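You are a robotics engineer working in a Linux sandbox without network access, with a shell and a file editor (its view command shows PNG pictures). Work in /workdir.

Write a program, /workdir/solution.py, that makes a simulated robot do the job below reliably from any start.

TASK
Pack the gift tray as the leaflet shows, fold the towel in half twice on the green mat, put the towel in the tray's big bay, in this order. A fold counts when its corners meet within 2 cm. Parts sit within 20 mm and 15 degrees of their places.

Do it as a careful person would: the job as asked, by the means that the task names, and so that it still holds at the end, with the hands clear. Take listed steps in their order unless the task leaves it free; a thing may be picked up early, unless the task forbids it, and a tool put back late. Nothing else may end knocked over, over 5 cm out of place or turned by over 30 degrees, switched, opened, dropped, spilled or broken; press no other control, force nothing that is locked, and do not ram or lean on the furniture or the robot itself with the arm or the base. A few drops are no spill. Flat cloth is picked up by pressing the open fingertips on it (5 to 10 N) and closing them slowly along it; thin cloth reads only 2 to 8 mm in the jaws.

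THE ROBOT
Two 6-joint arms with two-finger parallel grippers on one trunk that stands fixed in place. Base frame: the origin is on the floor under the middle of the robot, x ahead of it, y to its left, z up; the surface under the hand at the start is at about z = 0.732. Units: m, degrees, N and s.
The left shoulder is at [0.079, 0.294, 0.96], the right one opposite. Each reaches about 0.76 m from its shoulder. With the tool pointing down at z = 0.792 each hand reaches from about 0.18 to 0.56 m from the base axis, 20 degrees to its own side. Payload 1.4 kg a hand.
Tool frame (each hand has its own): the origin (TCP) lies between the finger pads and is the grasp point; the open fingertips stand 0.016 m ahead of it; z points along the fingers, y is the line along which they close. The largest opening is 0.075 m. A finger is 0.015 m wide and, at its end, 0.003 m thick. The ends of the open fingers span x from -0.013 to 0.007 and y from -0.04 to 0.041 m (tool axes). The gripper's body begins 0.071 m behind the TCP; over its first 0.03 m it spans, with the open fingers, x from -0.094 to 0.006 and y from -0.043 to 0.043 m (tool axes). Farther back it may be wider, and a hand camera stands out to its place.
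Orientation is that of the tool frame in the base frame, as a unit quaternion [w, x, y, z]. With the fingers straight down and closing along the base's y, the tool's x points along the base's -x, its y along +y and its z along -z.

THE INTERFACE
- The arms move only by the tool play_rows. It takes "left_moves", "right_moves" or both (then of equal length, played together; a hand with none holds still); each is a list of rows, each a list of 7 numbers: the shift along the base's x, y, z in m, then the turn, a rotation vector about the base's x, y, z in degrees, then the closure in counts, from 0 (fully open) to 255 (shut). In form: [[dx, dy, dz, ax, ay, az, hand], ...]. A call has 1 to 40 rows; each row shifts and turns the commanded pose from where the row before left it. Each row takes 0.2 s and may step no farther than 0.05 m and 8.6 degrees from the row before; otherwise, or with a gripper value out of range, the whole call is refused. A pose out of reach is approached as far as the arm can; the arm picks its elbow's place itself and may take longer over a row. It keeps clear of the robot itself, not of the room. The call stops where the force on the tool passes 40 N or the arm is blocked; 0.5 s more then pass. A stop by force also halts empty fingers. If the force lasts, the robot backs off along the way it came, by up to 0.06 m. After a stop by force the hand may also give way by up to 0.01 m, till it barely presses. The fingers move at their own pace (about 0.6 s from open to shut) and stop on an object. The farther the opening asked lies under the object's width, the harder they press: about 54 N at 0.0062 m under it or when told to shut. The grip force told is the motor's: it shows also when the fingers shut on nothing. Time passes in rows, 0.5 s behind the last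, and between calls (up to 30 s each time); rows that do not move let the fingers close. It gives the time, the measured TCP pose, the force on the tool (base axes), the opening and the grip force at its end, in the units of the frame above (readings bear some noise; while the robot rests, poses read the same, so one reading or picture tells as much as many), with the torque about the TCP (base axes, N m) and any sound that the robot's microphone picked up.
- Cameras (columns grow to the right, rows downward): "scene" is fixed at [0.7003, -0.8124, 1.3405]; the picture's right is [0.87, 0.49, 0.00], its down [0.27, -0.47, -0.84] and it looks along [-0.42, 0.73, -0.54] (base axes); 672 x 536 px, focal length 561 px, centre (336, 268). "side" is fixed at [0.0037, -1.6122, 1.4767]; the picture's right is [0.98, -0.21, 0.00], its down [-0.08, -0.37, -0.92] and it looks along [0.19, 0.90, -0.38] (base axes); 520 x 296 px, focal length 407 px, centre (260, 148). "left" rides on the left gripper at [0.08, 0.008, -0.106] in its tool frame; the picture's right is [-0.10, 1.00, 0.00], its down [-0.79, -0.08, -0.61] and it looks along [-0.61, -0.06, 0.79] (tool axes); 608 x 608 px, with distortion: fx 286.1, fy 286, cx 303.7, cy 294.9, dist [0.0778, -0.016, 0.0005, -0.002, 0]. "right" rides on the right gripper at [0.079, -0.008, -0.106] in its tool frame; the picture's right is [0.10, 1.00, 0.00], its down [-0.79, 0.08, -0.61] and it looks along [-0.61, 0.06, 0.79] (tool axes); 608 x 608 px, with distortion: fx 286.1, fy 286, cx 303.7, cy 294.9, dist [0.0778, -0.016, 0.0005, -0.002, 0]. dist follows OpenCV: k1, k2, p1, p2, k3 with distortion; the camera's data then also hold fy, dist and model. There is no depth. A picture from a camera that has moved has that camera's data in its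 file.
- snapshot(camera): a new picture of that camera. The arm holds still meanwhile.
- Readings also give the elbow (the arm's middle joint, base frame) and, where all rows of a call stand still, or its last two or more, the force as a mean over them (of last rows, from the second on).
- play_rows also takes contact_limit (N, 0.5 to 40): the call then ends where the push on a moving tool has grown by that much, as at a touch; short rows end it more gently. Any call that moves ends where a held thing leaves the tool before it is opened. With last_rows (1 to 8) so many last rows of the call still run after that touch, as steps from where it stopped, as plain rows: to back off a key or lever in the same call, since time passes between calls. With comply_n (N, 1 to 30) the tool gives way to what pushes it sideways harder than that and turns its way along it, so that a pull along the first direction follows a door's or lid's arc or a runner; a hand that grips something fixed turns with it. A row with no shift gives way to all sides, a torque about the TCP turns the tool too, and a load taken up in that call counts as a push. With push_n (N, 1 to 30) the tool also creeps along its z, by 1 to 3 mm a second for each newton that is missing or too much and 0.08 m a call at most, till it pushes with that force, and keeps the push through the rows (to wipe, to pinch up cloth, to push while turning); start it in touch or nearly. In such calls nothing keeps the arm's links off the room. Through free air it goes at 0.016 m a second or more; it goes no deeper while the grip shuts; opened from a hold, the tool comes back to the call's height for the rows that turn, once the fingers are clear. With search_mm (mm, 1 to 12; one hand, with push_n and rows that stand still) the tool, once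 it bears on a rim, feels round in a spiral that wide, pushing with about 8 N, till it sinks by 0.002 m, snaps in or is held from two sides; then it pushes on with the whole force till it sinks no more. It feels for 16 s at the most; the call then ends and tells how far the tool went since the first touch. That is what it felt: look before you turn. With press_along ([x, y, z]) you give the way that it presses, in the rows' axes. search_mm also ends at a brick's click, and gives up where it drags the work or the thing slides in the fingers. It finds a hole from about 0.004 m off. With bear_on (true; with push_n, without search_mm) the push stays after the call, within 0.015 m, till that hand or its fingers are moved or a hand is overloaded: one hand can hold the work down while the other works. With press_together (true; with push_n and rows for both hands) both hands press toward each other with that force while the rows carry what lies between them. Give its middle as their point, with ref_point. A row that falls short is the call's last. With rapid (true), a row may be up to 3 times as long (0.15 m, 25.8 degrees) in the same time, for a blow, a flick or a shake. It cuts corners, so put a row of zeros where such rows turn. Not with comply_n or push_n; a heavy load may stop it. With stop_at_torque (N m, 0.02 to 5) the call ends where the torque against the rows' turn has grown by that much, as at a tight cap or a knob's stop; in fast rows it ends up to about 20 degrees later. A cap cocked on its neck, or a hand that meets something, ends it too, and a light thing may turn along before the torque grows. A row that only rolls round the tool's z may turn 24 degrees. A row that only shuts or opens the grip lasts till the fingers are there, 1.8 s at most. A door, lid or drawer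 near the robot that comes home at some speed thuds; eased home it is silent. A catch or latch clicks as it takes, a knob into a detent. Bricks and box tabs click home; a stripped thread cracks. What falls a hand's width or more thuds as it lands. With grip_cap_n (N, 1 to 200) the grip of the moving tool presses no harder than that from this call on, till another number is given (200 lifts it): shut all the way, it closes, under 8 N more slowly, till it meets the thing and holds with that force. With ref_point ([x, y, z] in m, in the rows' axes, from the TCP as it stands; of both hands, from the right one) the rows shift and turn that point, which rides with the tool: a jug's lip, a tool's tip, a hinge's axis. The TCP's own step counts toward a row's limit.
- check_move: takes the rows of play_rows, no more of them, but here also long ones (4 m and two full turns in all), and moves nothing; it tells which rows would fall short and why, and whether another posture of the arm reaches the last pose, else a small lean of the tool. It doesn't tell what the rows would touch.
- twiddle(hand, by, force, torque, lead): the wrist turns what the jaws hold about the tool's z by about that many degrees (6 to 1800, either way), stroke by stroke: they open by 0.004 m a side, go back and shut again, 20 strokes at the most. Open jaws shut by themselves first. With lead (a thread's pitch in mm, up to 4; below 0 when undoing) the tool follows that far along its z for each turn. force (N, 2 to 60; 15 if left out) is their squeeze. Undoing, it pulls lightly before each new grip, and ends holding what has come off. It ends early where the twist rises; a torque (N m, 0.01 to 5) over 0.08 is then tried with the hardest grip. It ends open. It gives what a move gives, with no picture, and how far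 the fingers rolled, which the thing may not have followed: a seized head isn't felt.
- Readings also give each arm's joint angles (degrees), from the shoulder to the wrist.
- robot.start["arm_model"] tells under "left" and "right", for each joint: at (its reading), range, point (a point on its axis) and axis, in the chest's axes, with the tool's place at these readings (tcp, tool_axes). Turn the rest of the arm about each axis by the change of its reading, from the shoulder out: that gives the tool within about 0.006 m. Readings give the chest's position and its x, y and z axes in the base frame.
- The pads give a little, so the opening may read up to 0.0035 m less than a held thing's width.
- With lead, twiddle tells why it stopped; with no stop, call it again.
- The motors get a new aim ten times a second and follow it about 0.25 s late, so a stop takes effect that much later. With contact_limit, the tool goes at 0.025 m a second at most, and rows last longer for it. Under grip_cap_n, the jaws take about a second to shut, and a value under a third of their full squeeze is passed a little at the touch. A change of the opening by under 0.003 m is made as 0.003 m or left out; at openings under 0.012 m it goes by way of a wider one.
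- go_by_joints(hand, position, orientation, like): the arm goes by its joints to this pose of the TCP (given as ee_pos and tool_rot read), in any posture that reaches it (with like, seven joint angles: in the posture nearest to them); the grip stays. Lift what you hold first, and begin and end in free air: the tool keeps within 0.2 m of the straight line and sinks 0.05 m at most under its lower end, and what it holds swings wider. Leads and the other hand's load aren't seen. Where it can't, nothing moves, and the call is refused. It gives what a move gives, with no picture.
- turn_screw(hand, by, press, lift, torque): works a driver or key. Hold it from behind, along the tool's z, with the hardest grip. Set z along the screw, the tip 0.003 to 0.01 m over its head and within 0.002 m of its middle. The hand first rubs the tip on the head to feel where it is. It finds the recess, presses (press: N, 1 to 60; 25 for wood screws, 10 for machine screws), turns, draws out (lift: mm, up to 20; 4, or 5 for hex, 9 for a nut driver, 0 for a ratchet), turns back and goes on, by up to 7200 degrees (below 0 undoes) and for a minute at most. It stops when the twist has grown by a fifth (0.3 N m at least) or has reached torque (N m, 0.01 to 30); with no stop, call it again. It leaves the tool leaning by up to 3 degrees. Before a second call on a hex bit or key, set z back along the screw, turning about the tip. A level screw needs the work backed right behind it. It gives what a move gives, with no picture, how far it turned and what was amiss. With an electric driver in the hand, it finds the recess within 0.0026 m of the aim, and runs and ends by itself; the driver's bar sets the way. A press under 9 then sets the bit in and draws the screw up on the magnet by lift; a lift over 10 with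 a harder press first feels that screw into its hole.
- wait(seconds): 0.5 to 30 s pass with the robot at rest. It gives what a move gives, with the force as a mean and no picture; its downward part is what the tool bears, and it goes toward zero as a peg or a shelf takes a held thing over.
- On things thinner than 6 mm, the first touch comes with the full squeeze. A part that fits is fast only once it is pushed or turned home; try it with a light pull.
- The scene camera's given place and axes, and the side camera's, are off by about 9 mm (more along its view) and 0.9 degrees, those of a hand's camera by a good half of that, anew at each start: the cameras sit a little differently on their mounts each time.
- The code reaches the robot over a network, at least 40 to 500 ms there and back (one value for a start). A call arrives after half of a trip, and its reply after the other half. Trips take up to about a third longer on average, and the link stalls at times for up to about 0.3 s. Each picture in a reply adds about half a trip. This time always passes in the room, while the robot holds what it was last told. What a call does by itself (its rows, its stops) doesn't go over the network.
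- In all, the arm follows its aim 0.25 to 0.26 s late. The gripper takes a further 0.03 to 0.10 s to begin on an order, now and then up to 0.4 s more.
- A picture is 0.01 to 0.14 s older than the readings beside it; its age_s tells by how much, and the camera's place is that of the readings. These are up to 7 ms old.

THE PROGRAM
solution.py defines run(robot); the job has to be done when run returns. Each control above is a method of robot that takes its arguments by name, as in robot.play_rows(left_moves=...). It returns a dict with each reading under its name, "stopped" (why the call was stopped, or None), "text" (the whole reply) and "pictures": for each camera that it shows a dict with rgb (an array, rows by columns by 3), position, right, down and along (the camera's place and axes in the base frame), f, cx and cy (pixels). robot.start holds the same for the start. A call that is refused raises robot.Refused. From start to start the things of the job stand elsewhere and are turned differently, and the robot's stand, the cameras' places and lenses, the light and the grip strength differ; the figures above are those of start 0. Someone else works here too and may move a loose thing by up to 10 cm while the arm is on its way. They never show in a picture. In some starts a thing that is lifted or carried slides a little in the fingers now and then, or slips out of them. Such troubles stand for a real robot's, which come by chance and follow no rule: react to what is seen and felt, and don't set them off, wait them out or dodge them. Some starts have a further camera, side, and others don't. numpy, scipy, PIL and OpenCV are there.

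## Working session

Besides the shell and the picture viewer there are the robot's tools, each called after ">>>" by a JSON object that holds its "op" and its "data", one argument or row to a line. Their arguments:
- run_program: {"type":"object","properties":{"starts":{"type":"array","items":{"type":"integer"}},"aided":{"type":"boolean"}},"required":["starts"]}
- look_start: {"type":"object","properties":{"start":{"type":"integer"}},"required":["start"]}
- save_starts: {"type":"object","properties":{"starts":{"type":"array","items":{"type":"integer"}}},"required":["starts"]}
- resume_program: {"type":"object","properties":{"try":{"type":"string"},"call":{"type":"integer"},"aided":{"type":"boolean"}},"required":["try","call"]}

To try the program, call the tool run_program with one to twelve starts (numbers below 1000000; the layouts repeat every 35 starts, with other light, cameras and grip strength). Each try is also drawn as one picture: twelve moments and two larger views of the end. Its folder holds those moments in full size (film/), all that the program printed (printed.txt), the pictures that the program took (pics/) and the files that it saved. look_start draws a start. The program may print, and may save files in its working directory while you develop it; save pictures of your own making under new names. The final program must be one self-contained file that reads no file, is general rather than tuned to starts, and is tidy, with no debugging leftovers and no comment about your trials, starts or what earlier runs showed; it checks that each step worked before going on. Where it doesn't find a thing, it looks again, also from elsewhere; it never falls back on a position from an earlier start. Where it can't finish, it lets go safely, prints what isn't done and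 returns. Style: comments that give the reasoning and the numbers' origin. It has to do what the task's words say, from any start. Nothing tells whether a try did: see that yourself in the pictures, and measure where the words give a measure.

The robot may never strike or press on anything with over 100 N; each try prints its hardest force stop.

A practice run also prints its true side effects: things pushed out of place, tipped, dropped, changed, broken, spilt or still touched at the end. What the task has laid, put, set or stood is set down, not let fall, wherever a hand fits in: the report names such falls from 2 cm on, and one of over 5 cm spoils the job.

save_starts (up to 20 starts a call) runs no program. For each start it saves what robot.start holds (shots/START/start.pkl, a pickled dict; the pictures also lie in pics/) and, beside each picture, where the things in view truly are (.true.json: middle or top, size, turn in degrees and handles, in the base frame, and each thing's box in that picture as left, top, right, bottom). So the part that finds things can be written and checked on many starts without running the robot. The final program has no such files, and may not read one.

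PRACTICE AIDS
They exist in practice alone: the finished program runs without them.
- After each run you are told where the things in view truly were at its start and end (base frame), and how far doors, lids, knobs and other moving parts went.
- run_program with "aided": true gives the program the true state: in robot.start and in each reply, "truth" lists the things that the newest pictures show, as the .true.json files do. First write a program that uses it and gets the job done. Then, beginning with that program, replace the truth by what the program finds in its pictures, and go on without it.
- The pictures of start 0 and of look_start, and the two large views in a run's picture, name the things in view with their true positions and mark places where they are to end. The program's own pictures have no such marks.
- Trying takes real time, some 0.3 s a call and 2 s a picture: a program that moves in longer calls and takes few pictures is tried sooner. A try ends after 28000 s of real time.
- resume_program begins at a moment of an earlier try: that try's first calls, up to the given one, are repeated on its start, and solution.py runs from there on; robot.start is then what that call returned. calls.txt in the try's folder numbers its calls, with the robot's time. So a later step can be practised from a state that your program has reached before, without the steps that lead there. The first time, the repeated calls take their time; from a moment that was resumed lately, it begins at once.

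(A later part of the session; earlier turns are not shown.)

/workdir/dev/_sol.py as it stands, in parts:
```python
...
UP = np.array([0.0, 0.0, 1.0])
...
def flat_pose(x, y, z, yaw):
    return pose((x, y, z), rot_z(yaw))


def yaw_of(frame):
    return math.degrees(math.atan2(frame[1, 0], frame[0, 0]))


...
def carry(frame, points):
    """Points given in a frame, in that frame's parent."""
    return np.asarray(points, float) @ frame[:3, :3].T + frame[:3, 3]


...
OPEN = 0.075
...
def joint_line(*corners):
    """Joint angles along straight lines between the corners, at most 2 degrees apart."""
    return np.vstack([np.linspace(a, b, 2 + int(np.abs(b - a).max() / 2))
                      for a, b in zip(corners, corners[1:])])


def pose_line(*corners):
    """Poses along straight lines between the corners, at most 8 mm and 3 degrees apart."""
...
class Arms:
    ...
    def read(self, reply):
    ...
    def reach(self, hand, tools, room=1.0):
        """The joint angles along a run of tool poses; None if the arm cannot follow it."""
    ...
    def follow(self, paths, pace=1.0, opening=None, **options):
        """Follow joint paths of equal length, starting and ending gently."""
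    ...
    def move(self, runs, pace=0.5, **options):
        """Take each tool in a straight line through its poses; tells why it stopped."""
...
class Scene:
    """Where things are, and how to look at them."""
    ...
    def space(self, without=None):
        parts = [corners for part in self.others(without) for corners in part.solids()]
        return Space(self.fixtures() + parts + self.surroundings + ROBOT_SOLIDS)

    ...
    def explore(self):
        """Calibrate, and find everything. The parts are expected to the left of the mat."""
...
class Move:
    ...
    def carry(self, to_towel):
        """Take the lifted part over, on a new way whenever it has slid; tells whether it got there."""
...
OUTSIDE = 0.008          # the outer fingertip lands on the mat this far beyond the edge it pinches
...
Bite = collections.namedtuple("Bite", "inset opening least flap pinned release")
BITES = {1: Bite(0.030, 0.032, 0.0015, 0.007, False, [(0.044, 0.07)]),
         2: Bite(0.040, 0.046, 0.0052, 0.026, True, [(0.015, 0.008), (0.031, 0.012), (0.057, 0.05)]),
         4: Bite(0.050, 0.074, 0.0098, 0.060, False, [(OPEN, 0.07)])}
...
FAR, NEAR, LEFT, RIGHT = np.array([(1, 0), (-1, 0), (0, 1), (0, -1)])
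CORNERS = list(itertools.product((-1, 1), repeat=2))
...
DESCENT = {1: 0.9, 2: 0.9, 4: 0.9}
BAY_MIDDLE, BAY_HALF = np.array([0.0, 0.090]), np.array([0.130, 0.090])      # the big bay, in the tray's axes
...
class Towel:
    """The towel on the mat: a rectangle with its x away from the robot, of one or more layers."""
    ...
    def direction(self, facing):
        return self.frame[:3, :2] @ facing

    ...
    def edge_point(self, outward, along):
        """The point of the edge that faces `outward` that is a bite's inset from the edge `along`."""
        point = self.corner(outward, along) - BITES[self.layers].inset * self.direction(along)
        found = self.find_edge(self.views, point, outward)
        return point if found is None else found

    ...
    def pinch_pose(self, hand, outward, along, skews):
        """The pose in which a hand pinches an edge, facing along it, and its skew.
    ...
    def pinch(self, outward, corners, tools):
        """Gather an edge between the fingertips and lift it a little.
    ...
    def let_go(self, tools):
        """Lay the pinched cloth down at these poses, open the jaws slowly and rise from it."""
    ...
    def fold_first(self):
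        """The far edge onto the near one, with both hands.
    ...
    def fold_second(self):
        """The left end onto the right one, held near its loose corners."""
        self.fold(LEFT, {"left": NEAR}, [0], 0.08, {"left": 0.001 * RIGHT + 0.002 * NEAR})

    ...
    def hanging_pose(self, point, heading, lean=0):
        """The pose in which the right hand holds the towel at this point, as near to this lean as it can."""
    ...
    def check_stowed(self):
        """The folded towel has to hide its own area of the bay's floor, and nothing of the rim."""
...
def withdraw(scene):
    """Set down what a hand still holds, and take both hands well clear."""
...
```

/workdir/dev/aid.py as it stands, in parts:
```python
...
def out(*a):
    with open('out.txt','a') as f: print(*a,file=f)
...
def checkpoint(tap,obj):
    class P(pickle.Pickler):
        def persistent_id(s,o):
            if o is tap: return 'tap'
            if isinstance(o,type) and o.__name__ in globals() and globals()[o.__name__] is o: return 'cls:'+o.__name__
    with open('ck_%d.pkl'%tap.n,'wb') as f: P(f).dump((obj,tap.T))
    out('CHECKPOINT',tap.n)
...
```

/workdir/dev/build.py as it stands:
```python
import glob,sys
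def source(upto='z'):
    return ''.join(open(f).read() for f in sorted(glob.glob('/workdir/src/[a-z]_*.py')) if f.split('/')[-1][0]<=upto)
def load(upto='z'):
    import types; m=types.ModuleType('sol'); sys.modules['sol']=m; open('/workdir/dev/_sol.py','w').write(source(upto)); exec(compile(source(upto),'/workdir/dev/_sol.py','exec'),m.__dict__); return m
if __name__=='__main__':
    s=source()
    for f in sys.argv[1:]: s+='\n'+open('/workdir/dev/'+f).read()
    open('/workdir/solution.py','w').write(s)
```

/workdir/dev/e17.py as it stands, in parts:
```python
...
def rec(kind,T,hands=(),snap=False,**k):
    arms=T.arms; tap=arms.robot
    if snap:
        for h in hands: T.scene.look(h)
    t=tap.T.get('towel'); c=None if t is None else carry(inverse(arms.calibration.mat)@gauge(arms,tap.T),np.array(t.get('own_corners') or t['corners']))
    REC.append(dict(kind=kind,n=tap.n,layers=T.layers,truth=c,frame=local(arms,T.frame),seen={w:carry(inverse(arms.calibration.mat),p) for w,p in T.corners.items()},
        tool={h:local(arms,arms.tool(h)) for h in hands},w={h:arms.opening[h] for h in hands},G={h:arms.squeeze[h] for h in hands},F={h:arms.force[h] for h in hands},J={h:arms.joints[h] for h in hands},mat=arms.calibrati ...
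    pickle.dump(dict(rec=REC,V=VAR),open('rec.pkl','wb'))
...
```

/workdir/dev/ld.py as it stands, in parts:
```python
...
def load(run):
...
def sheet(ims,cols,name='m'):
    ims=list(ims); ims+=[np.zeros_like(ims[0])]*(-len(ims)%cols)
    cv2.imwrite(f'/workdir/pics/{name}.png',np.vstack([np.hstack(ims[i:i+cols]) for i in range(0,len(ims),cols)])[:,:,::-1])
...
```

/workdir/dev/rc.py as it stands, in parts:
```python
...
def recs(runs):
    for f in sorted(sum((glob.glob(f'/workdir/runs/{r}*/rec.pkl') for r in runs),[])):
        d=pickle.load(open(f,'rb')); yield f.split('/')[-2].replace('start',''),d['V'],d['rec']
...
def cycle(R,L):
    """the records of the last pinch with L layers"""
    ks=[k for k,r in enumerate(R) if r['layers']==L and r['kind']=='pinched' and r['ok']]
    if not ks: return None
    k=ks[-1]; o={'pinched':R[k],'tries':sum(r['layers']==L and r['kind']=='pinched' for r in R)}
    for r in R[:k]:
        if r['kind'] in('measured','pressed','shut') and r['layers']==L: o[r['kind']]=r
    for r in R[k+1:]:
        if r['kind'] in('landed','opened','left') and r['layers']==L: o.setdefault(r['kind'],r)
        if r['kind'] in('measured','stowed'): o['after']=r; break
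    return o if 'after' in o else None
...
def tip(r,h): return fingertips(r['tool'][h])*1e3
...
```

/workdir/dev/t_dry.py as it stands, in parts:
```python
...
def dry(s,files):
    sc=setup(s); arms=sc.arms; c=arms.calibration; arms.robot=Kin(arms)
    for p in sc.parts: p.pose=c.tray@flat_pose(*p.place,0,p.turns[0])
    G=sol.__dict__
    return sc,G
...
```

```bash
cd /workdir/dev; python3 rc.py 123 036 | cut -c1-260; grep -h '^!' ../runs/036*/out.txt | cut -c1-100
```

```text
036_81 r o 32 tries 1 stop 0 tilt 8 bite 21 pz -1 Fz 6 cx 2 w 2.5 G 50 inj 10 seen -1 slide 6 slide2 -4 slide3 7 land 3 z 11 flap 1 res -5 resy -7 cz 15
036_93 r o 32 tries 1 stop 0 tilt 45 bite 16 pz 4 Fz 4 cx 3 w 2.2 G 57 inj 14 seen -2 slide 17 slide2 0 slide3 -0 land 1 z 12 flap 1 res 0 resy -5 cz 10
036_73 r o 32 tries 1 stop 0 tilt 8 bite 19 pz -1 Fz 3 cx 0 w 2.6 G 51 inj 10 seen -2 slide 8 slide2 -4 slide3 8 land 3 z 11 flap 2 res -7 resy -5 cz 14
036_96 r o 32 tries 1 stop 0 tilt 36 bite 19 pz 3 Fz 3 cx -1 w 2.0 G 55 inj 10 seen -2 slide 7 slide2 -1 slide3 -1 land -0 z 11 flap 3 res -2 resy -8 cz 11
036_70 r o 32 tries 1 stop 0 tilt 8 bite 19 pz -1 Fz 6 cx 1 w 2.5 G 54 inj 10 seen -0 slide 7 slide2 -4 slide3 6 land 5 z 10 flap 4 res -5 resy -5 cz 14
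036_77 r o 32 tries 1 stop 0 tilt 24 bite 20 pz 1 Fz 3 cx -0 w 2.3 G 52 inj 11 seen -1 slide 7 slide2 -2 slide3 0 land 1 z 11 flap 4 res -3 resy -8 cz 10
036_91 r o 32 tries 1 stop 0 tilt 45 bite 16 pz 6 Fz 2 cx -1 w 2.4 G 50 inj 17 seen -1 slide 15 slide2 -2 slide3 1 land 7 z 11 flap 5 res 1 resy -6 cz 14
036_104 r o 32 tries 2 stop 1 tilt -12 bite 24 pz 1 Fz 3 cx -2 w 2.7 G 56 inj 19 seen 0 slide 4 slide2 1 slide3 6 land 5 z 11 flap 5 res -6 resy -5 cz 12
036_86 r o 32 tries 1 stop 0 tilt 8 bite 22 pz 1 Fz 3 cx 3 w 2.4 G 59 inj 9 seen -1 slide 6 slide2 -2 slide3 0 land 1 z 11 flap 6 res -5 resy -2 cz 10
036_89 r o 32 tries 1 stop 0 tilt 45 bite 17 pz 4 Fz 5 cx 0 w 3.2 G 60 inj 14 seen -2 slide 13 slide2 -3 slide3 -2 land 6 z 12 flap 13 res -5 resy 0 cz 21
  N 10 o 32.0±0.1(0.2) tries 1.1±0.3(0.1) stop 0.1±0.3(0.1) tilt 21.5±19.3(0.2) bite 19.4±2.3(-0.1) pz 1.9±2.2(0.4) Fz 3.9±1.3(0.1) cx 0.6±1.5(-0.2) w 2.5±0.3(0.8) G 54.3±3.4(0.6) inj 12.6±3.2(0.3) seen -1.3±0.8(0.2) slide 9.0±4.1(0.2) slide2 -2.1±1.6(-0.0) sl
036_104 l o 32 tries 2 stop 1 tilt 8 bite 21 pz -1 Fz 5 cx -2 w 2.5 G 56 inj 11 seen -2 slide 7 slide2 -0 slide3 1 land 8 z 11 flap 2 res 5 resy -8 cz 9
036_96 l o 32 tries 1 stop 0 tilt 24 bite 19 pz 1 Fz 4 cx -0 w 2.0 G 55 inj 8 seen -2 slide 7 slide2 0 slide3 -0 land 12 z 12 flap 11 res 1 resy -12 cz 11
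036_73 l o 32 tries 1 stop 0 tilt 8 bite 19 pz -0 Fz 7 cx 1 w 2.4 G 51 inj 7 seen -2 slide 8 slide2 -0 slide3 -0 land 6 z 10 flap 11 res -5 resy -9 cz 9
036_77 l o 32 tries 1 stop 0 tilt 24 bite 21 pz 1 Fz 4 cx -1 w 2.3 G 48 inj 10 seen -1 slide 6 slide2 -0 slide3 1 land 13 z 13 flap 11 res 1 resy -12 cz 11
036_91 l o 32 tries 1 stop 0 tilt 40 bite 15 pz 4 Fz 4 cx 1 w 2.2 G 50 inj 10 seen -2 slide 16 slide2 -1 slide3 0 land 10 z 11 flap 11 res -1 resy -10 cz 11
036_93 l o 32 tries 1 stop 0 tilt 32 bite 18 pz 3 Fz 4 cx 2 w 2.1 G 57 inj 12 seen -1 slide 14 slide2 0 slide3 -0 land 12 z 11 flap 12 res 0 resy -10 cz 11
036_89 l o 32 tries 1 stop 0 tilt 40 bite 18 pz 3 Fz 5 cx 1 w 2.3 G 60 inj 22 seen -2 slide 24 slide2 0 slide3 4 land 21 z 13 flap 17 res 0 resy -8 cz 15
036_81 l o 32 tries 1 stop 0 tilt 8 bite 19 pz -0 Fz 5 cx 2 w 2.2 G 50 inj 6 seen -2 slide 9 slide2 1 slide3 -1 land 4 z 13 flap 19 res -14 resy -10 cz 16
036_86 l o 32 tries 1 stop 0 tilt 8 bite 22 pz -1 Fz 4 cx -1 w 2.9 G 59 inj 23 seen -2 slide 19 slide2 -0 slide3 0 land 17 z 10 flap 20 res -3 resy -10 cz 9
036_70 l o 32 tries 1 stop 0 tilt 8 bite 21 pz -0 Fz 5 cx -0 w 3.0 G 53 inj 22 seen -2 slide 20 slide2 -3 slide3 2 land 19 z 12 flap 28 res -11 resy -13 cz 11
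  N 10 o 32.0±0.1(0.2) tries 1.1±0.3(-0.6) stop 0.1±0.3(-0.6) tilt 20.1±13.2(-0.2) bite 19.3±1.9(0.1) pz 1.0±1.5(-0.1) Fz 4.9±0.8(-0.1) cx 0.2±1.2(0.2) w 2.4±0.3(0.5) G 54.0±3.8(0.1) inj 13.1±6.2(0.6) seen -1.6±0.4(0.1) slide 13.0±6.1(0.6) slide2 -0.3±1.0(-0.5
036_104 {'d': 2.5} tries 1 tilt -4 ltilt -4 lbank -16 bite 38 cy -15 w 7.6 slide 3 slide2 0 slide3 2 land 21 z 15 flap3 23 flap2 35 f1y -8 y1 -4 y2 -16 y3 -4 dx2 -6 dx3 -4 x1 -6 x2 -6 x3 -9 z3 23 S 17
036_70 {'d': 2.5} tries 1 tilt -4 ltilt -16 lbank -34 bite 38 cy -16 w 6.2 slide 4 slide2 -3 slide3 9 land 18 z 20 flap3 19 flap2 29 f1y -13 y1 -6 y2 -20 y3 -10 dx2 -1 dx3 -2 x1 -5 x2 -2 x3 8 z3 20 S 20
036_73 {'d': 2.5} tries 1 tilt -9 ltilt 0 lbank 14 bite 37 cy -17 w 7.5 slide 5 slide2 0 slide3 2 land 22 z 12 flap3 28 flap2 41 f1y -9 y1 -4 y2 -21 y3 -8 dx2 1 dx3 -1 x1 -7 x2 -8 x3 -5 z3 23 S 22
036_77 {'d': 2.5} tries 1 tilt 8 ltilt 8 lbank -20 bite 36 cy -16 w 6.6 slide 3 slide2 0 slide3 4 land 20 z 17 flap3 17 flap2 28 f1y -12 y1 -6 y2 -12 y3 -1 dx2 1 dx3 1 x1 -4 x2 -1 x3 -2 z3 22 S 12
036_81 {'d': 2.5} tries 1 tilt -16 ltilt 4 lbank -5 bite 37 cy -16 w 6.8 slide 3 slide2 -1 slide3 3 land 20 z 16 flap3 25 flap2 43 f1y -10 y1 -7 y2 -26 y3 -8 dx2 8 dx3 3 x1 -6 x2 3 x3 12 z3 27 S 26
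036_86 {'d': 2.5} tries 1 tilt 8 ltilt 8 lbank -21 bite 39 cy -14 w 7.5 slide 3 slide2 0 slide3 3 land 22 z 17 flap3 22 flap2 35 f1y -10 y1 -2 y2 -16 y3 -3 dx2 0 dx3 -2 x1 -5 x2 1 x3 2 z3 22 S 16
036_89 {'d': 2.5} tries 1 tilt 8 ltilt 8 lbank -15 bite 37 cy -13 w 6.5 slide 2 slide2 0 slide3 -0 land 18 z 16 flap3 20 flap2 29 f1y -8 y1 -1 y2 -11 y3 -2 dx2 -7 dx3 -1 x1 -9 x2 -9 x3 -3 z3 21 S 14
036_91 {'d': 0.9} tries 1 tilt 8 ltilt 8 lbank -30 bite 36 cy -17 w 6.7 slide 4 slide2 -10 slide3 3 land 29 z 17 flap3 23 flap2 32 f1y -10 y1 -5 y2 -6 y3 3 dx2 2 dx3 5 x1 1 x2 4 x3 8 z3 21 S 11
036_93 {'d': 2.5} tries 1 tilt 8 ltilt 12 lbank -5 bite 35 cy -15 w 6.7 slide 3 slide2 0 slide3 3 land 19 z 16 flap3 27 flap2 39 f1y -10 y1 -4 y2 -23 y3 -11 dx2 7 dx3 2 x1 0 x2 7 x3 2 z3 20 S 24
036_96 {'d': 0.9} tries 1 tilt 8 ltilt 12 lbank -4 bite 37 cy -15 w 6.6 slide 3 slide2 -7 slide3 1 land 29 z 14 flap3 27 flap2 28 f1y -12 y1 -6 y2 0 y3 1 dx2 5 dx3 4 x1 -4 x2 -1 x3 -3 z3 22 S 7
  N 10 tilt 1.4±8.5(-0.2) ltilt 4.1±8.3(0.3) lbank -13.6±13.5(0.8) bite 37.0±1.1(-0.2) cy -15.3±1.3(-0.2) w 6.9±0.5(0.3) slide 3.3±0.8(0.3) slide2 -2.1±3.4(-0.1) slide3 3.0±2.3(-0.4) land 21.8±3.8(0.4) z 15.9±1.9(-0.7) flap3 23.1±3.6(1.0) flap2 33.9±5.3(0.6) f
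036_104 o 72 tries 2 stop 0 bite 60 cy 11 w 12.2 flap 53 du1 -6 du2 -4 du3 -11 dv1 -2 dv2 2 dv3 -7 u1 7 u2 14 u3 -7 v1 -5 v2 -4 v3 -18 z3 23 S0 19 S 25
036_70 o 44 tries 1 stop 0 bite 31 cy 13 w 9.9 flap 47 du1 2 du2 -8 du3 -8 dv1 -10 dv2 -23 dv3 -33 u1 8 u2 12 u3 2 v1 -15 v2 -25 v3 -25 z3 19 S0 20 S 28
036_73 o 47 tries 1 stop 0 bite 39 cy 14 w 10.1 flap 53 du1 -1 du2 -10 du3 -11 dv1 -1 dv2 -9 dv3 -16 u1 3 u2 11 u3 -3 v1 -8 v2 -17 v3 -21 z3 21 S0 22 S 21
036_77 o 46 tries 1 stop 0 bite 38 cy 10 w 9.2 flap 54 du1 -1 du2 3 du3 -6 dv1 -1 dv2 6 dv3 -8 u1 5 u2 15 u3 -5 v1 -5 v2 5 v3 -10 z3 24 S0 12 S 25
036_81 o 45 tries 1 stop 0 bite 39 cy 13 w 11.9 flap 50 du1 3 du2 4 du3 3 dv1 5 dv2 9 dv3 4 u1 10 u2 30 u3 11 v1 -1 v2 12 v3 16 z3 25 S0 26 S 32
036_86 o 75 tries 2 stop 0 bite 69 cy 11 w 11.6 flap 61 du1 5 du2 7 du3 9 dv1 1 dv2 4 dv3 4 u1 8 u2 20 u3 0 v1 -4 v2 6 v3 -4 z3 23 S0 24 S 22
036_89 o 42 tries 1 stop 0 bite 34 cy 10 w 9.7 flap 47 du1 8 du2 2 du3 3 dv1 1 dv2 -1 dv3 -6 u1 9 u2 13 u3 5 v1 -8 v2 -10 v3 -9 z3 23 S0 14 S 16
036_91 o 75 tries 2 stop 0 bite 71 cy 7 w 9.8 flap 56 du1 1 du2 6 du3 5 dv1 -4 dv2 -1 dv3 -7 u1 8 u2 14 u3 2 v1 -5 v2 -1 v3 -6 z3 22 S0 11 S 14
036_93 o 53 tries 1 stop 0 bite 42 cy 11 w 10.0 flap 47 du1 6 du2 6 du3 7 dv1 4 dv2 8 dv3 1 u1 10 u2 29 u3 18 v1 4 v2 15 v3 3 z3 17 S0 24 S 33
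036_96 o 50 tries 1 stop 0 bite 50 cy 11 w 10.1 flap 53 du1 6 du2 5 du3 -1 dv1 4 dv2 7 dv3 1 u1 12 u2 5 u3 -2 v1 0 v2 6 v3 -2 z3 22 S0 7 S 14
  N 10 o 54.8±12.8(-0.3) tries 1.3±0.5(-0.4) bite 47.2±13.8(-0.2) cy 11.0±1.9(-0.1) w 10.4±1.0(-0.3) flap 51.9±4.3(-0.2) du1 2.3±4.0(1.0) du2 1.1±5.9(0.5) du3 -1.0±7.1(0.7) dv1 -0.3±4.2(0.4) dv2 0.2±9.3(0.2) dv3 -6.7±10.6(0.3) u1 8.0±2.4(0.7) u2 16.3±7.5(0.2) 
!PINCH FAILED 1 [0.0439, 0.0445] None corners [[138.3, -184.8], [122.0, 196.5]]
!PINCH FAILED 4 [0.0748] None corners [[-126.6, -207.3]]
```

```bash
cd /workdir/dev; cat > t_s1.py <<'E'
from rc import *
ims=[]
for n,V,R in recs([sys.argv[1]]):
    c=cycle(R,4)
    if not c: continue
    f=lambda v:str(np.round(v).astype(int).tolist()).replace(' ','')
    tl=c['landed']['tool']['right']; A=tip(c['landed'],'right'); ini=c['measured']['truth']*1e3; P=tip(c['pressed'],'right')
    rot=lambda d:np.c_[-d[:,1],d[:,0],d[:,2]]
    print(n,'axes z',tl[:3,2].round(2),'ini',f(rot(ini-P)),'pinched',f(rot(c['pinched']['truth']*1e3-tip(c['pinched'],'right'))),'landed',f(c['landed']['truth']*1e3-A),'fin',f(c['after']['truth']*1e3-A),'Az %.0f'%A[2])
    if n.split('_')[1] in sys.argv[2:]:
        d=pickle.load(open(f'/workdir/runs/{n.replace("_","_start")}/log.pkl','rb')); byn={e['n']:e for e in d['log']}
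        for k in('measured','pinched','landed','after'):
            ims.append(cv2.resize(byn[max(m for m in byn if m<=c[k]['n'])]['pic']['rgb'][:450,80:530],(450,450)))
        del d
sheet(ims,4)
E
python3 t_s1.py 036 70 73 93 96; grep -h -A12 "^pinch_pose right" ../runs/036_start70/out.txt | tail -40 | cut -c1-200; grep -h "stopped\|push\|blocked" ../runs/036_start70/out.txt | tail -5 | cut -c1-250
```

```text
036_104 axes z [-0.17  0.09 -0.98] ini [[24,-36,-3],[37,-39,-1],[42,-42,7],[28,-47,15]] pinched [[9,-35,8],[17,-37,6],[23,-37,9],[9,-45,42]] landed [[9,-36,-4],[16,-39,7],[22,-37,6],[10,-48,38]] fin [[53,-38,-26],[60,-43,-22],[67,-42,-17],[46,-56,-9]] Az 32
036_70 axes z [-0.17  0.08 -0.98] ini [[9,-43,-2],[15,-48,3],[29,-45,5],[19,-35,15]] pinched [[18,-32,6],[27,-32,5],[31,-28,4],[22,-32,50]] landed [[13,-34,-4],[18,-34,-1],[26,-36,0],[5,-45,50]] fin [[47,-30,-25],[55,-45,-25],[59,-55,-22],[49,-55,-12]] Az 31
036_73 axes z [-0.17  0.09 -0.98] ini [[15,-40,-4],[19,-47,1],[36,-48,5],[23,-45,16]] pinched [[27,-27,10],[23,-33,27],[37,-30,21],[6,-36,59]] landed [[16,-33,11],[16,-35,26],[32,-30,23],[-5,-47,53]] fin [[53,-35,-25],[56,-43,-21],[64,-52,-18],[50,-56,-10]] Az 31
036_77 axes z [-0.17  0.08 -0.98] ini [[15,-48,-4],[21,-52,2],[27,-49,8],[16,-50,15]] pinched [[33,-27,0],[37,-22,5],[28,-38,15],[2,-46,47]] landed [[31,-21,-2],[36,-24,7],[24,-39,21],[-10,-47,46]] fin [[54,-44,-26],[59,-49,-20],[69,-39,-17],[49,-54,-8]] Az 32
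036_81 axes z [-0.17  0.09 -0.98] ini [[16,-42,-3],[23,-48,3],[42,-39,-4],[24,-30,21]] pinched [[17,-38,5],[24,-40,9],[25,-34,1],[11,-17,56]] landed [[16,-38,-3],[22,-41,4],[24,-33,-5],[10,-22,55]] fin [[50,-45,-26],[60,-46,-22],[80,-33,-26],[61,-29,-7]] Az 32
036_86 axes z [-0.17  0.09 -0.98] ini [[31,-39,-1],[34,-44,3],[44,-37,4],[22,-47,22]] pinched [[21,-38,5],[24,-40,11],[26,-32,6],[14,-39,52]] landed [[20,-44,2],[20,-46,14],[21,-38,9],[8,-40,57]] fin [[61,-43,-24],[69,-47,-20],[81,-37,-18],[61,-47,-7]] Az 30
036_89 axes z [-0.09  0.08 -0.99] ini [[13,-43,-5],[14,-52,1],[24,-52,6],[15,-46,13]] pinched [[24,-32,5],[28,-38,13],[27,-44,19],[14,-38,51]] landed [[24,-29,4],[26,-38,20],[24,-41,33],[-4,-37,59]] fin [[47,-41,-25],[56,-49,-20],[60,-51,-15],[52,-50,-8]] Az 31
036_91 axes z [-0.17 -0.   -0.98] ini [[34,-47,-2],[41,-48,3],[42,-47,8],[31,-46,15]] pinched [[17,-48,21],[33,-43,15],[35,-39,23],[18,-39,58]] landed [[7,-47,24],[25,-43,18],[27,-38,29],[10,-37,61]] fin [[56,-45,-25],[64,-50,-20],[70,-46,-16],[58,-51,-9]] Az 31
036_93 axes z [-0.17  0.09 -0.98] ini [[15,-53,-4],[19,-53,2],[38,-46,1],[26,-51,13]] pinched [[21,-36,17],[26,-35,21],[28,-29,9],[19,-45,52]] landed [[21,-40,12],[29,-37,14],[29,-29,7],[17,-41,59]] fin [[47,-54,-25],[57,-50,-22],[76,-39,-25],[65,-51,-14]] Az 31
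036_96 axes z [-0.17  0.08 -0.98] ini [[25,-46,-3],[31,-50,4],[25,-47,10],[24,-49,16]] pinched [[33,-20,2],[41,-22,8],[32,-27,22],[17,-44,47]] landed [[28,-24,-5],[35,-24,-1],[26,-29,27],[4,-36,60]] fin [[53,-48,-25],[65,-48,-19],[58,-42,-14],[51,-50,-9]] Az 31
pinch_pose right [129.3, -152.1, 3.1] z [-0.11  0.14 -0.98] y [-0.99 -0.04  0.1 ] 0
landing_pose right [-120.6, -166.9, 10.7] z [-0.18  0.13 -0.98] y [-0.98 -0.05  0.17] 
pinch_pose left [115.2, 163.2, 3.1] z [-0.1  -0.14 -0.98] y [ 0.99  0.01 -0.1 ] 0
landing_pose left [-135.7, 148.8, 10.7] z [-0.57 -0.13 -0.81] y [ 0.82 -0.06 -0.57] 
#43 t92.4 (168+5.5) 20  l [0.2915, 0.3103, 0.9685] [ -2  -3 110  69  90  -3] F [2.4, -0.7, 1.2] w 0.075 0.0  
#44 t96.8 (174+5.1) 19  r [0.4722, -0.2195, 0.806] [ 13  44  83  55  79 -79] F [-3.3, -1.4, 0.3] w 0.075 0.1  
#45 snap right idx 18 (1.8)
#46 t100.6 (181+3.8) 15  l [0.4603, 0.1047, 0.8064] [ 27  56  62  66  80 -60] F [-6.9, 3.4, 0.9] w 0.075 0.1  
#47 snap left idx 19 (2.6)
#48 t102.2 (187+1.6) 2  l [0.4606, 0.1042, 0.8067] [ 27  56  62  66  80 -60] F [-1.5, 1.1, 0.2] w 0.032 0.2 r [0.4738, -0.2184, 0.8055] [ 13  44  82  55  79 -79] F [-3.9, -0.6, -0.7] w 0.032 0.0  
#49 t104.0 (189+2.0) 6  l [0.4621, 0.1027, 0.7642] [ 27  60  64  60  80 -60] F [-1.9, 1.0, 0.1] w 0.032 0.0 r [0.4741, -0.2177, 0.7616] [ 13  50  84  49  79 -79] F [1.8, -0.3, 0.4] w 0.032 0.1  
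#50 t105.2 (191+1.3) 3  l [0.4616, 0.1031, 0.7622] [ 27  60  65  59  80 -60] F [-0.8, -0.5, 1.5] w 0.032 0.0 r [0.4749, -0.2174, 0.7612] [ 13  50  83  49  79 -79] F [-1.4, -0.2, 0.3] w 0.032 0.0  
#51 t106.4 (192+4.1) 3  l [0.4608, 0.1036, 0.7541] [ 27  60  65  58  80 -61] F [0.2, -0.4, 0.2] w 0.032 0.0 r [0.4772, -0.2162, 0.7551] [ 13  51  83  48  79 -79] F [-0.9, 0.8, 0.8] w 0.032 0.0  
--
pinch_pose right [-76.2, -178.5, 7.6] z [ 0.01  0.18 -0.98] y [0.04 0.98 0.18] 0
hanging_pose  [-71.1, -117.6, 75.3] z [ 0.09 -0.   -1.  ] y [0.04 1.   0.  ] 
hanging_pose  [-71.1, -117.6, 205.3] z [ 0.09 -0.   -1.  ] y [0.04 1.   0.  ] 
#105 t234.7 (938+2.5) 6  r [0.2655, -0.2454, 0.81] [  4   9 138  30  79   8] F [2.0, 1.3, -0.8] w 0.0746 0.0  
#106 snap right idx 34 (1.6)
#107 t235.9 (943+1.1) 2  r [0.2647, -0.2453, 0.8093] [  4   9 139  30  79   8] F [2.6, 0.5, -1.2] w 0.0746 0.0  
#108 t237.7 (944+2.5) 6  r [0.269, -0.2447, 0.7677] [  4  17 142  18  78   7] F [-0.5, 0.4, 0.4] w 0.0746 0.0  
#109 t238.9 (946+2.8) 3  r [0.2662, -0.2444, 0.7653] [  4  18 142  18  78   8] F [-1.1, -0.2, 1.0] w 0.0746 0.0  
#110 t240.1 (949+4.6) 3  r [0.2664, -0.245, 0.7592] [  4  19 142  16  78   7] F [1.0, -0.6, 1.4] w 0.0746 0.7  
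#111 t241.7 (954+9.3) 5 {'push_n': 7, 'press_along': [0, 0, -1]} r [0.2659, -0.2446, 0.7533] [  4  21 142  15  78   7] F [-2.0, 1.1, 10.5] w 0.0746 0.0  
#112 t244.7 (963+18.9) 18  r [0.2654, -0.2478, 0.7561] [  3  20 142  16  78   6] F [-2.2, -0.5, 4.1] w 0.0441 0.2 stopped in row 7 (right hand): the held thing left the tool; the commanded pose is now
#113 t247.9 (982+24.6) 11 {'push_n': 7, 'press_along': [0, 0, -1]} r [0.2668, -0.2357, 0.7559] [  3  21 142  15  74   7] F [-0.8, 0.9, 12.2] w 0.0113 53.7  
#114 t249.4 (1006+13.9) 4  r [0.265, -0.2418, 0.7681] [  4  18 141  19  76   7] F [1.3, 0.5, -2.2] w 0.0107 52.0  
#52 t108.0 (196+11.2) 5 {'push_n': 7, 'press_along': [0, 0, -1]} l [0.4609, 0.1038, 0.7503] [ 27  61  66  57  80 -61] F [-7.1, 3.3, 5.2] w 0.032 0.0 r [0.4778, -0.2167, 0.7494] [ 13  51  84  47  79 -79] F [-3.3, -0.5, 6.1] w 0.032 0.1  
#82 t173.2 (527+8.1) 5 {'push_n': 7, 'press_along': [0, 0, -1]} l [0.246, 0.1067, 0.7516] [ 35  30 127  24  80  38] F [-1.9, 1.3, 9.0] w 0.0458 0.6  
#111 t241.7 (954+9.3) 5 {'push_n': 7, 'press_along': [0, 0, -1]} r [0.2659, -0.2446, 0.7533] [  4  21 142  15  78   7] F [-2.0, 1.1, 10.5] w 0.0746 0.0  
#112 t244.7 (963+18.9) 18  r [0.2654, -0.2478, 0.7561] [  3  20 142  16  78   6] F [-2.2, -0.5, 4.1] w 0.0441 0.2 stopped in row 7 (right hand): the held thing left the tool; the commanded pose is now the measured one 
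#113 t247.9 (982+24.6) 11 {'push_n': 7, 'press_along': [0, 0, -1]} r [0.2668, -0.2357, 0.7559] [  3  21 142  15  74   7] F [-0.8, 0.9, 12.2] w 0.0113 53.7  
```

View /workdir/pics/m.png

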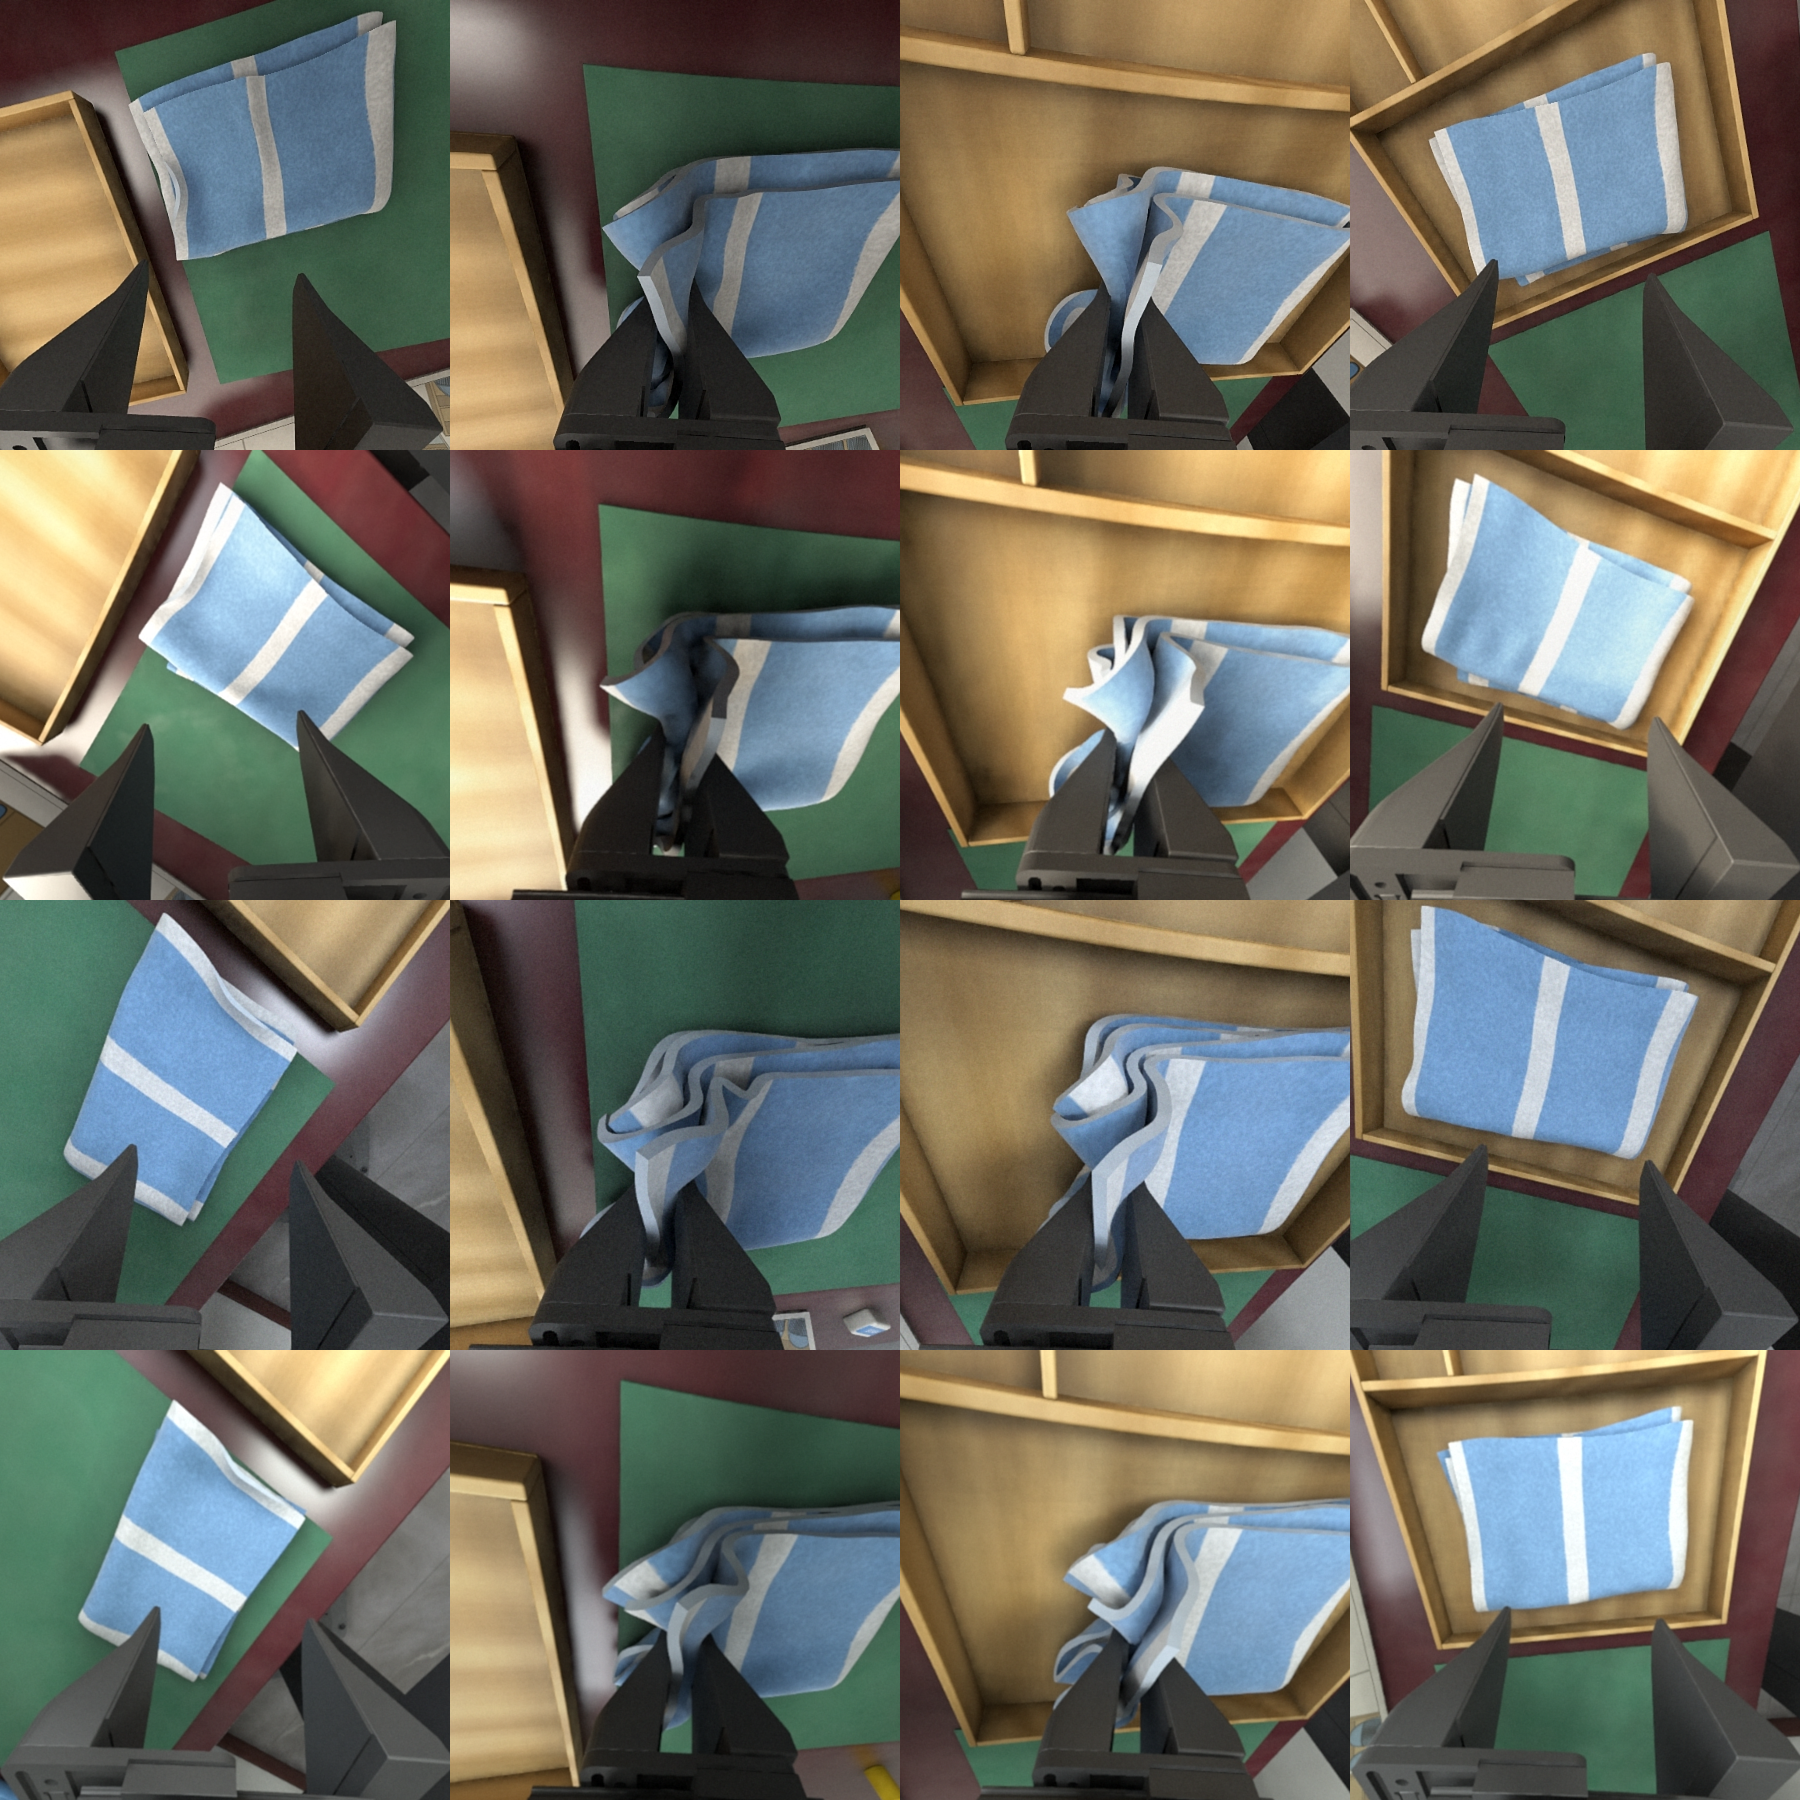

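```bash
cd /workdir/dev; python3 rc.py 2 035 | cut -c1-260; head -c 1500 e13.py; echo; head -c 600 e14.py; ls e*.py; grep -l "LEFT" e*.py; grep -n "def tip_pose" -A10 ../src/*.py; grep -n "def tool_axes" -A10 ../src/*.py
```

```text
035_35 {'o1': 0.028} tries 1 tilt -4 ltilt -16 lbank -34 bite 35 cy -14 w 6.1 slide 4 slide2 -13 slide3 5 land 31 z 21 flap3 24 flap2 31 f1y -13 y1 -6 y2 -5 y3 2 dx2 -0 dx3 -1 x1 4 x2 2 x3 0 z3 25 S 9
035_38 {'o1': 0.028} tries 1 tilt -4 ltilt -0 lbank 15 bite 36 cy -14 w 6.5 slide 6 slide2 0 slide3 0 land 24 z 14 flap3 25 flap2 21 f1y -14 y1 -6 y2 3 y3 -1 dx2 2 dx3 1 x1 5 x2 5 x3 2 z3 24 S 9
035_45 {'o1': 0.028} tries 1 tilt 8 ltilt 8 lbank -36 bite 34 cy -19 w 6.6 slide 3 slide2 -14 slide3 4 land 30 z 18 flap3 22 flap2 30 f1y -11 y1 -6 y2 -4 y3 4 dx2 6 dx3 5 x1 10 x2 13 x3 9 z3 20 S 14
035_50 {'o1': 0.032} tries 1 tilt 8 ltilt 8 lbank -15 bite 37 cy -16 w 6.6 slide -0 slide2 -9 slide3 0 land 38 z 16 flap3 27 flap2 39 f1y -4 y1 1 y2 -1 y3 11 dx2 2 dx3 3 x1 5 x2 1 x3 7 z3 22 S 13
035_51 {'o1': 0.038} tries 1 tilt 8 ltilt 8 lbank -20 bite 36 cy -15 w 6.7 slide 4 slide2 -4 slide3 0 land 25 z 16 flap3 26 flap2 36 f1y -11 y1 -6 y2 -11 y3 -1 dx2 7 dx3 4 x1 -5 x2 3 x3 9 z3 22 S 15
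035_56 {'o1': 0.038} tries 1 tilt 8 ltilt 12 lbank -25 bite 38 cy -17 w 7.0 slide 0 slide2 -8 slide3 7 land 29 z 18 flap3 17 flap2 21 f1y -24 y1 -13 y2 1 y3 5 dx2 4 dx3 3 x1 -5 x2 -10 x3 11 z3 27 S 24
035_58 {'o1': 0.032} tries 1 tilt 8 ltilt 8 lbank -5 bite 38 cy -15 w 6.9 slide 4 slide2 -3 slide3 0 land 36 z 14 flap3 26 flap2 22 f1y -18 y1 -12 y2 14 y3 10 dx2 3 dx3 2 x1 17 x2 2 x3 0 z3 21 S 30
035_60 {'o1': 0.028} tries 1 tilt 8 ltilt 8 lbank -30 bite 37 cy -17 w 7.5 slide 2 slide2 -8 slide3 9 land 33 z 17 flap3 19 flap2 33 f1y -3 y1 0 y2 -9 y3 5 dx2 -0 dx3 -0 x1 2 x2 9 x3 4 z3 24 S 15
035_64 {'o1': 0.028} tries 1 tilt 8 ltilt 12 lbank -4 bite 35 cy -16 w 6.1 slide 2 slide2 -1 slide3 -1 land 36 z 15 flap3 27 flap2 28 f1y -12 y1 -5 y2 9 y3 10 dx2 3 dx3 2 x1 10 x2 -2 x3 -1 z3 22 S 19
035_67 {'o1': 0.038} tries 1 tilt 8 ltilt 8 lbank -15 bite 36 cy -16 w 6.9 slide 2 slide2 -6 slide3 -1 land 29 z 16 flap3 24 flap2 35 f1y -6 y1 1 y2 -5 y3 6 dx2 3 dx3 5 x1 -3 x2 3 x3 8 z3 23 S 12
  N 10 tilt 5.6±4.8(-0.1) ltilt 5.8±8.0(-0.1) lbank -16.9±15.0(0.6) bite 36.2±1.2(-0.3) cy -15.8±1.4(0.6) w 6.7±0.4(-0.6) slide 2.7±1.8(0.4) slide2 -6.6±4.5(0.5) slide3 2.3±3.5(-0.9) land 31.0±4.5(0.2) z 16.4±2.0(-0.5) flap3 23.6±3.2(1.0) flap2 29.5±6.0(0.2) f
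# resume after fold 2 and try a stow variant
import glob,re,ast
def which_checkpoint(robot):
    pos=np.array(next(iter(robot.start['pictures'].values()))['position'])
    best=(9,)
    for f in glob.glob('/workdir/runs/*/ck_*.pkl'):
        run,n=f.split('/')[-2],int(re.findall(r'ck_(\d+)',f)[0])
        if run[:3] not in P_['runs']: continue
        idx=pickle.load(open('/workdir/data/ckpos.pkl','rb'))
        if (run,n) in idx: best=min(best,(np.abs(idx[run,n]-pos).max(),run,n))
    out('RESUME',best); return best[1:]
def stow_variant(T,p):
    arms,tray=T.arms,T.arms.calibration.tray
    BITES[4]=Bite(p['inset'],p['opening'],.006,.05)
    y=.09-T.half[0]+p['inset']
    def hang(point,heading,bank0=0):
        for tilt,bank in sorted(itertools.product(range(-20,50,5),range(-60,61,5)),key=lambda a:abs(a[0]-p.get('tilt',5))+abs(a[1]-bank0)):
            tool=tip_pose(point,heading,tilt,bank); j=arms.reach('right',[tool],room=4.)
            if j is not None and arms.headroom('right',j[0],T.space,.004,.012)>0:
                out('hang',tilt,bank); return tool
        raise Trouble('no hang')
    way=[hang(carry(tray,(x,y+dy,z)),yaw_of(tray)+90,b) for x,dy,z,b in p['way']]
    tools={'right':T.pinch_pose('right',RIGHT,NEAR,[0])[0]}
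    peeled=hang(T.edge_point(RIGHT,NEAR)+T.direction(p['peel']*LEFT)+.208*UP,yaw_of(T.frame))
    if T.pinch(RIGHT,{'right':NEAR},tools) is None: raise Trouble('pinch failed')
    w=arms.opening['right']
    arms.move({'right':pose_line(arms.tool('
# scoop pinch experiment
import os,random
def ticket(name,options):
    base='/workdir/data/tickets_'+name
    try:
        os.makedirs(base,exist_ok=True)
        for k in range(200):
            try: os.mkdir(base+'/%d'%k); break
            except FileExistsError: pass
    except OSError as e: out('no ticket',e); k=random.Random(os.urandom(8)).randrange(999)
    v=options[k%len(options)]; out('VARIANT',k,v); print('V',k,v); return v
def tips(arms,hand,label):
    t=arms.tool(hand); o=arms.opening[hand]/2
    out('  TIPS',label,[mm(arms,carry(t,(0,s*o,.016))) for s in(-1,1)],'bank %.0f'%np.de1.py
e10.py
e11.py
e12.py
e13.py
e14.py
e15.py
e16.py
e17.py
e2.py
e3.py
e4.py
e5.py
e6.py
e7.py
e8.py
e9.py
ev.py
e12.py
e13.py
e14.py
e16.py
../src/a_geom.py:127:def tip_pose(point, heading, tilt, bank=0.0):
../src/a_geom.py-128-    """The tool's pose with the middle between its fingertips' lower edges at this point."""
../src/a_geom.py-129-    axes = tool_axes(heading, tilt, bank)
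../src/a_geom.py-130-    return pose(point - axes @ (np.clip(tilt, -3, 3) * 0.001, 0, FINGERTIP_Z), axes)
../src/a_geom.py-131-
../src/a_geom.py-132-
../src/a_geom.py-133-# Link lengths and joint ranges as arm_model gives them (its locked third joint is left out).
../src/a_geom.py-134-SHOULDER_OFFSET, UPPER_ARM, FOREARM, WRIST_LINK = 0.020, 0.2640, 0.2522, 0.0740
../src/a_geom.py-135-FOREARM_BEND = 13.75
../src/a_geom.py-136-TCP_FROM_WRIST = np.array([0.0437, 0.0, 0.1663])
../src/a_geom.py-137-JOINT_RANGE = np.array([[-148, 173], [-88, 118], [2, 175], [-88, 88], [2, 178], [-118, 118]], float)
../src/a_geom.py:119:def tool_axes(heading, tilt, bank=0.0):
../src/a_geom.py-120-    """Fingers down, the camera looking towards `heading`, the fingers tilted that way by `tilt`.
../src/a_geom.py-121-
../src/a_geom.py-122-    Without bank the closing line stays level, so both fingertips are equally high.
../src/a_geom.py-123-    """
../src/a_geom.py-124-    return rot_z(heading) @ rot_y(-tilt) @ rot_x(bank) @ np.diag([-1.0, 1.0, -1.0])
../src/a_geom.py-125-
../src/a_geom.py-126-
../src/a_geom.py-127-def tip_pose(point, heading, tilt, bank=0.0):
../src/a_geom.py-128-    """The tool's pose with the middle between its fingertips' lower edges at this point."""
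../src/a_geom.py-129-    axes = tool_axes(heading, tilt, bank)
```

```bash
cd /workdir/dev; cat > e18.py <<'E'
# stow by the crease end, practised on the mat first
def cycle(T,p,final):
    arms,tray=T.arms,T.arms.calibration.tray
    BITES[4]=Bite(p['inset'],p['opening'],.0098,.06,p['pinned'],[(OPEN,.07)])
    rec('cycle',T,p=p,final=final); out('CYCLE',p,final)
    tool=T.pinch_pose('right',LEFT,NEAR,[0])[0]; d=T.direction(LEFT); bite=p['opening']-OUTSIDE
    G=T.edge_point(LEFT,NEAR)-bite*d; Lh=.197-bite; h=yaw_of(T.frame)
    peeled,hanging=(T.hanging_pose(G-a*d+z*UP,h,-10) for a,z in((.025,.075),(.085,.2)))
    if final: E,d,h=carry(tray,(.115-Lh-p['drag'],BAY_MIDDLE[1]-T.half[0]+p['inset'],0)),-tray[:3,0],yaw_of(tray)+90
    else:
        mat=arms.calibration.mat; d,h=mat[:3,1],yaw_of(mat); E=carry(mat,(-.125+p['inset'],-.19+Lh,0))
    S=E-(Lh+p['drag'])*d
    over,touching,low,laid=(T.hanging_pose(x,h,b) for x,b in((S+.2*UP,-5),(S+(Lh+.015)*UP,-5),(E-p['flat']*d+(p['z']+.003)*UP,p['lean']),(E+p['z']*UP,p['lean'])))
    if T.pinch(LEFT,{'right':NEAR},{'right':tool}) is None: T.measure(); return False
    arms.move({'right':[peeled]},pace=.4); arms.move({'right':[hanging]},pace=.5); rec('hanging',T,['right'],snap=True)
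    arms.follow({'right':joint_line(arms.joints['right'],arms.reach('right',[over])[0])},pace=.5)
    arms.move({'right':pose_line(over,touching,low,laid)[1:]},pace=.3)
    T.let_go({'right':laid})
    if final:
        try: T.check_stowed()
        except Trouble as e: out('!CHECK',e)
        rec('stowed',T)
    else:
        T.frame=arms.calibration.mat@flat_pose(-.06,-.095,0,0); T.measure()
    return True
def pick():
    o,pin=R.choice(((.074,True),(.05,True),(.06,True),(.06,False)))
    return dict(inset=.062,opening=o,pinned=pin,drag=.02,flat=.02,z=R.choice((.016,.026)),lean=-12)
def experiment(tap,arms):
    VAR['d']=DESCENT[2]=R.choice((.9,1.4)); sc=Scene(arms); sc.explore(); T=Towel(sc); checkpoint(tap,T)
    T.fold_first(); T.fold_second()
    for k in range(2): cycle(T,pick(),False)
    for k in range(3):
        if cycle(T,pick(),True): break
    withdraw(sc)
E
cat > t_dry3.py <<'E'
from t_dry import *
import random
Scene.look=lambda s,h:None; Towel.find_edge=lambda *a:None; Towel.update_corner=lambda *a:None; Towel.left_behind=lambda *a:False; Towel.check_stowed=lambda s:None
def measure(T):
    T.space=T.scene.space(); T.corners={w:carry(T.frame,np.r_[w*T.half,0]) for w in CORNERS}
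Towel.measure=measure
G=sol.__dict__; G.update(R=random.Random(1),rec=lambda *a,**k:0,out=lambda *a:0); exec(open(sys.argv[1]).read(),G)
for s in map(int,sys.argv[2:]):
    sc,_=dry(s,[]); T=Towel(sc); t=time.time(); T.layers=4; T.half=T.half/2; T.frame=T.arms.calibration.mat@flat_pose(-.06,-.105,0,3.5); T.measure()
    try: G['cycle'](T,G['pick'](),False); G['cycle'](T,G['pick'](),True); withdraw(sc); print(s,'ok',sc.arms.robot.calls,'%.0fs'%(time.time()-t))
    except Trouble as e: print(s,e)
E
python3 t_dry3.py e18.py 0 34 11 3 1 2 12 18 7 26 5 21 19 23; cd ..; python3 dev/build.py aid.py spy.py e12.py e17.py e18.py
```

```text
0 ok 43 1s
34 ok 43 0s
11 ok 43 0s
3 the right hand cannot reach the towel's edge
1 ok 43 0s
2 ok 43 0s
12 the right hand cannot reach the towel's edge
18 ok 43 0s
7 ok 43 0s
26 ok 43 0s
5 ok 43 0s
21 ok 43 0s
19 ok 43 0s
23 ok 43 0s
```

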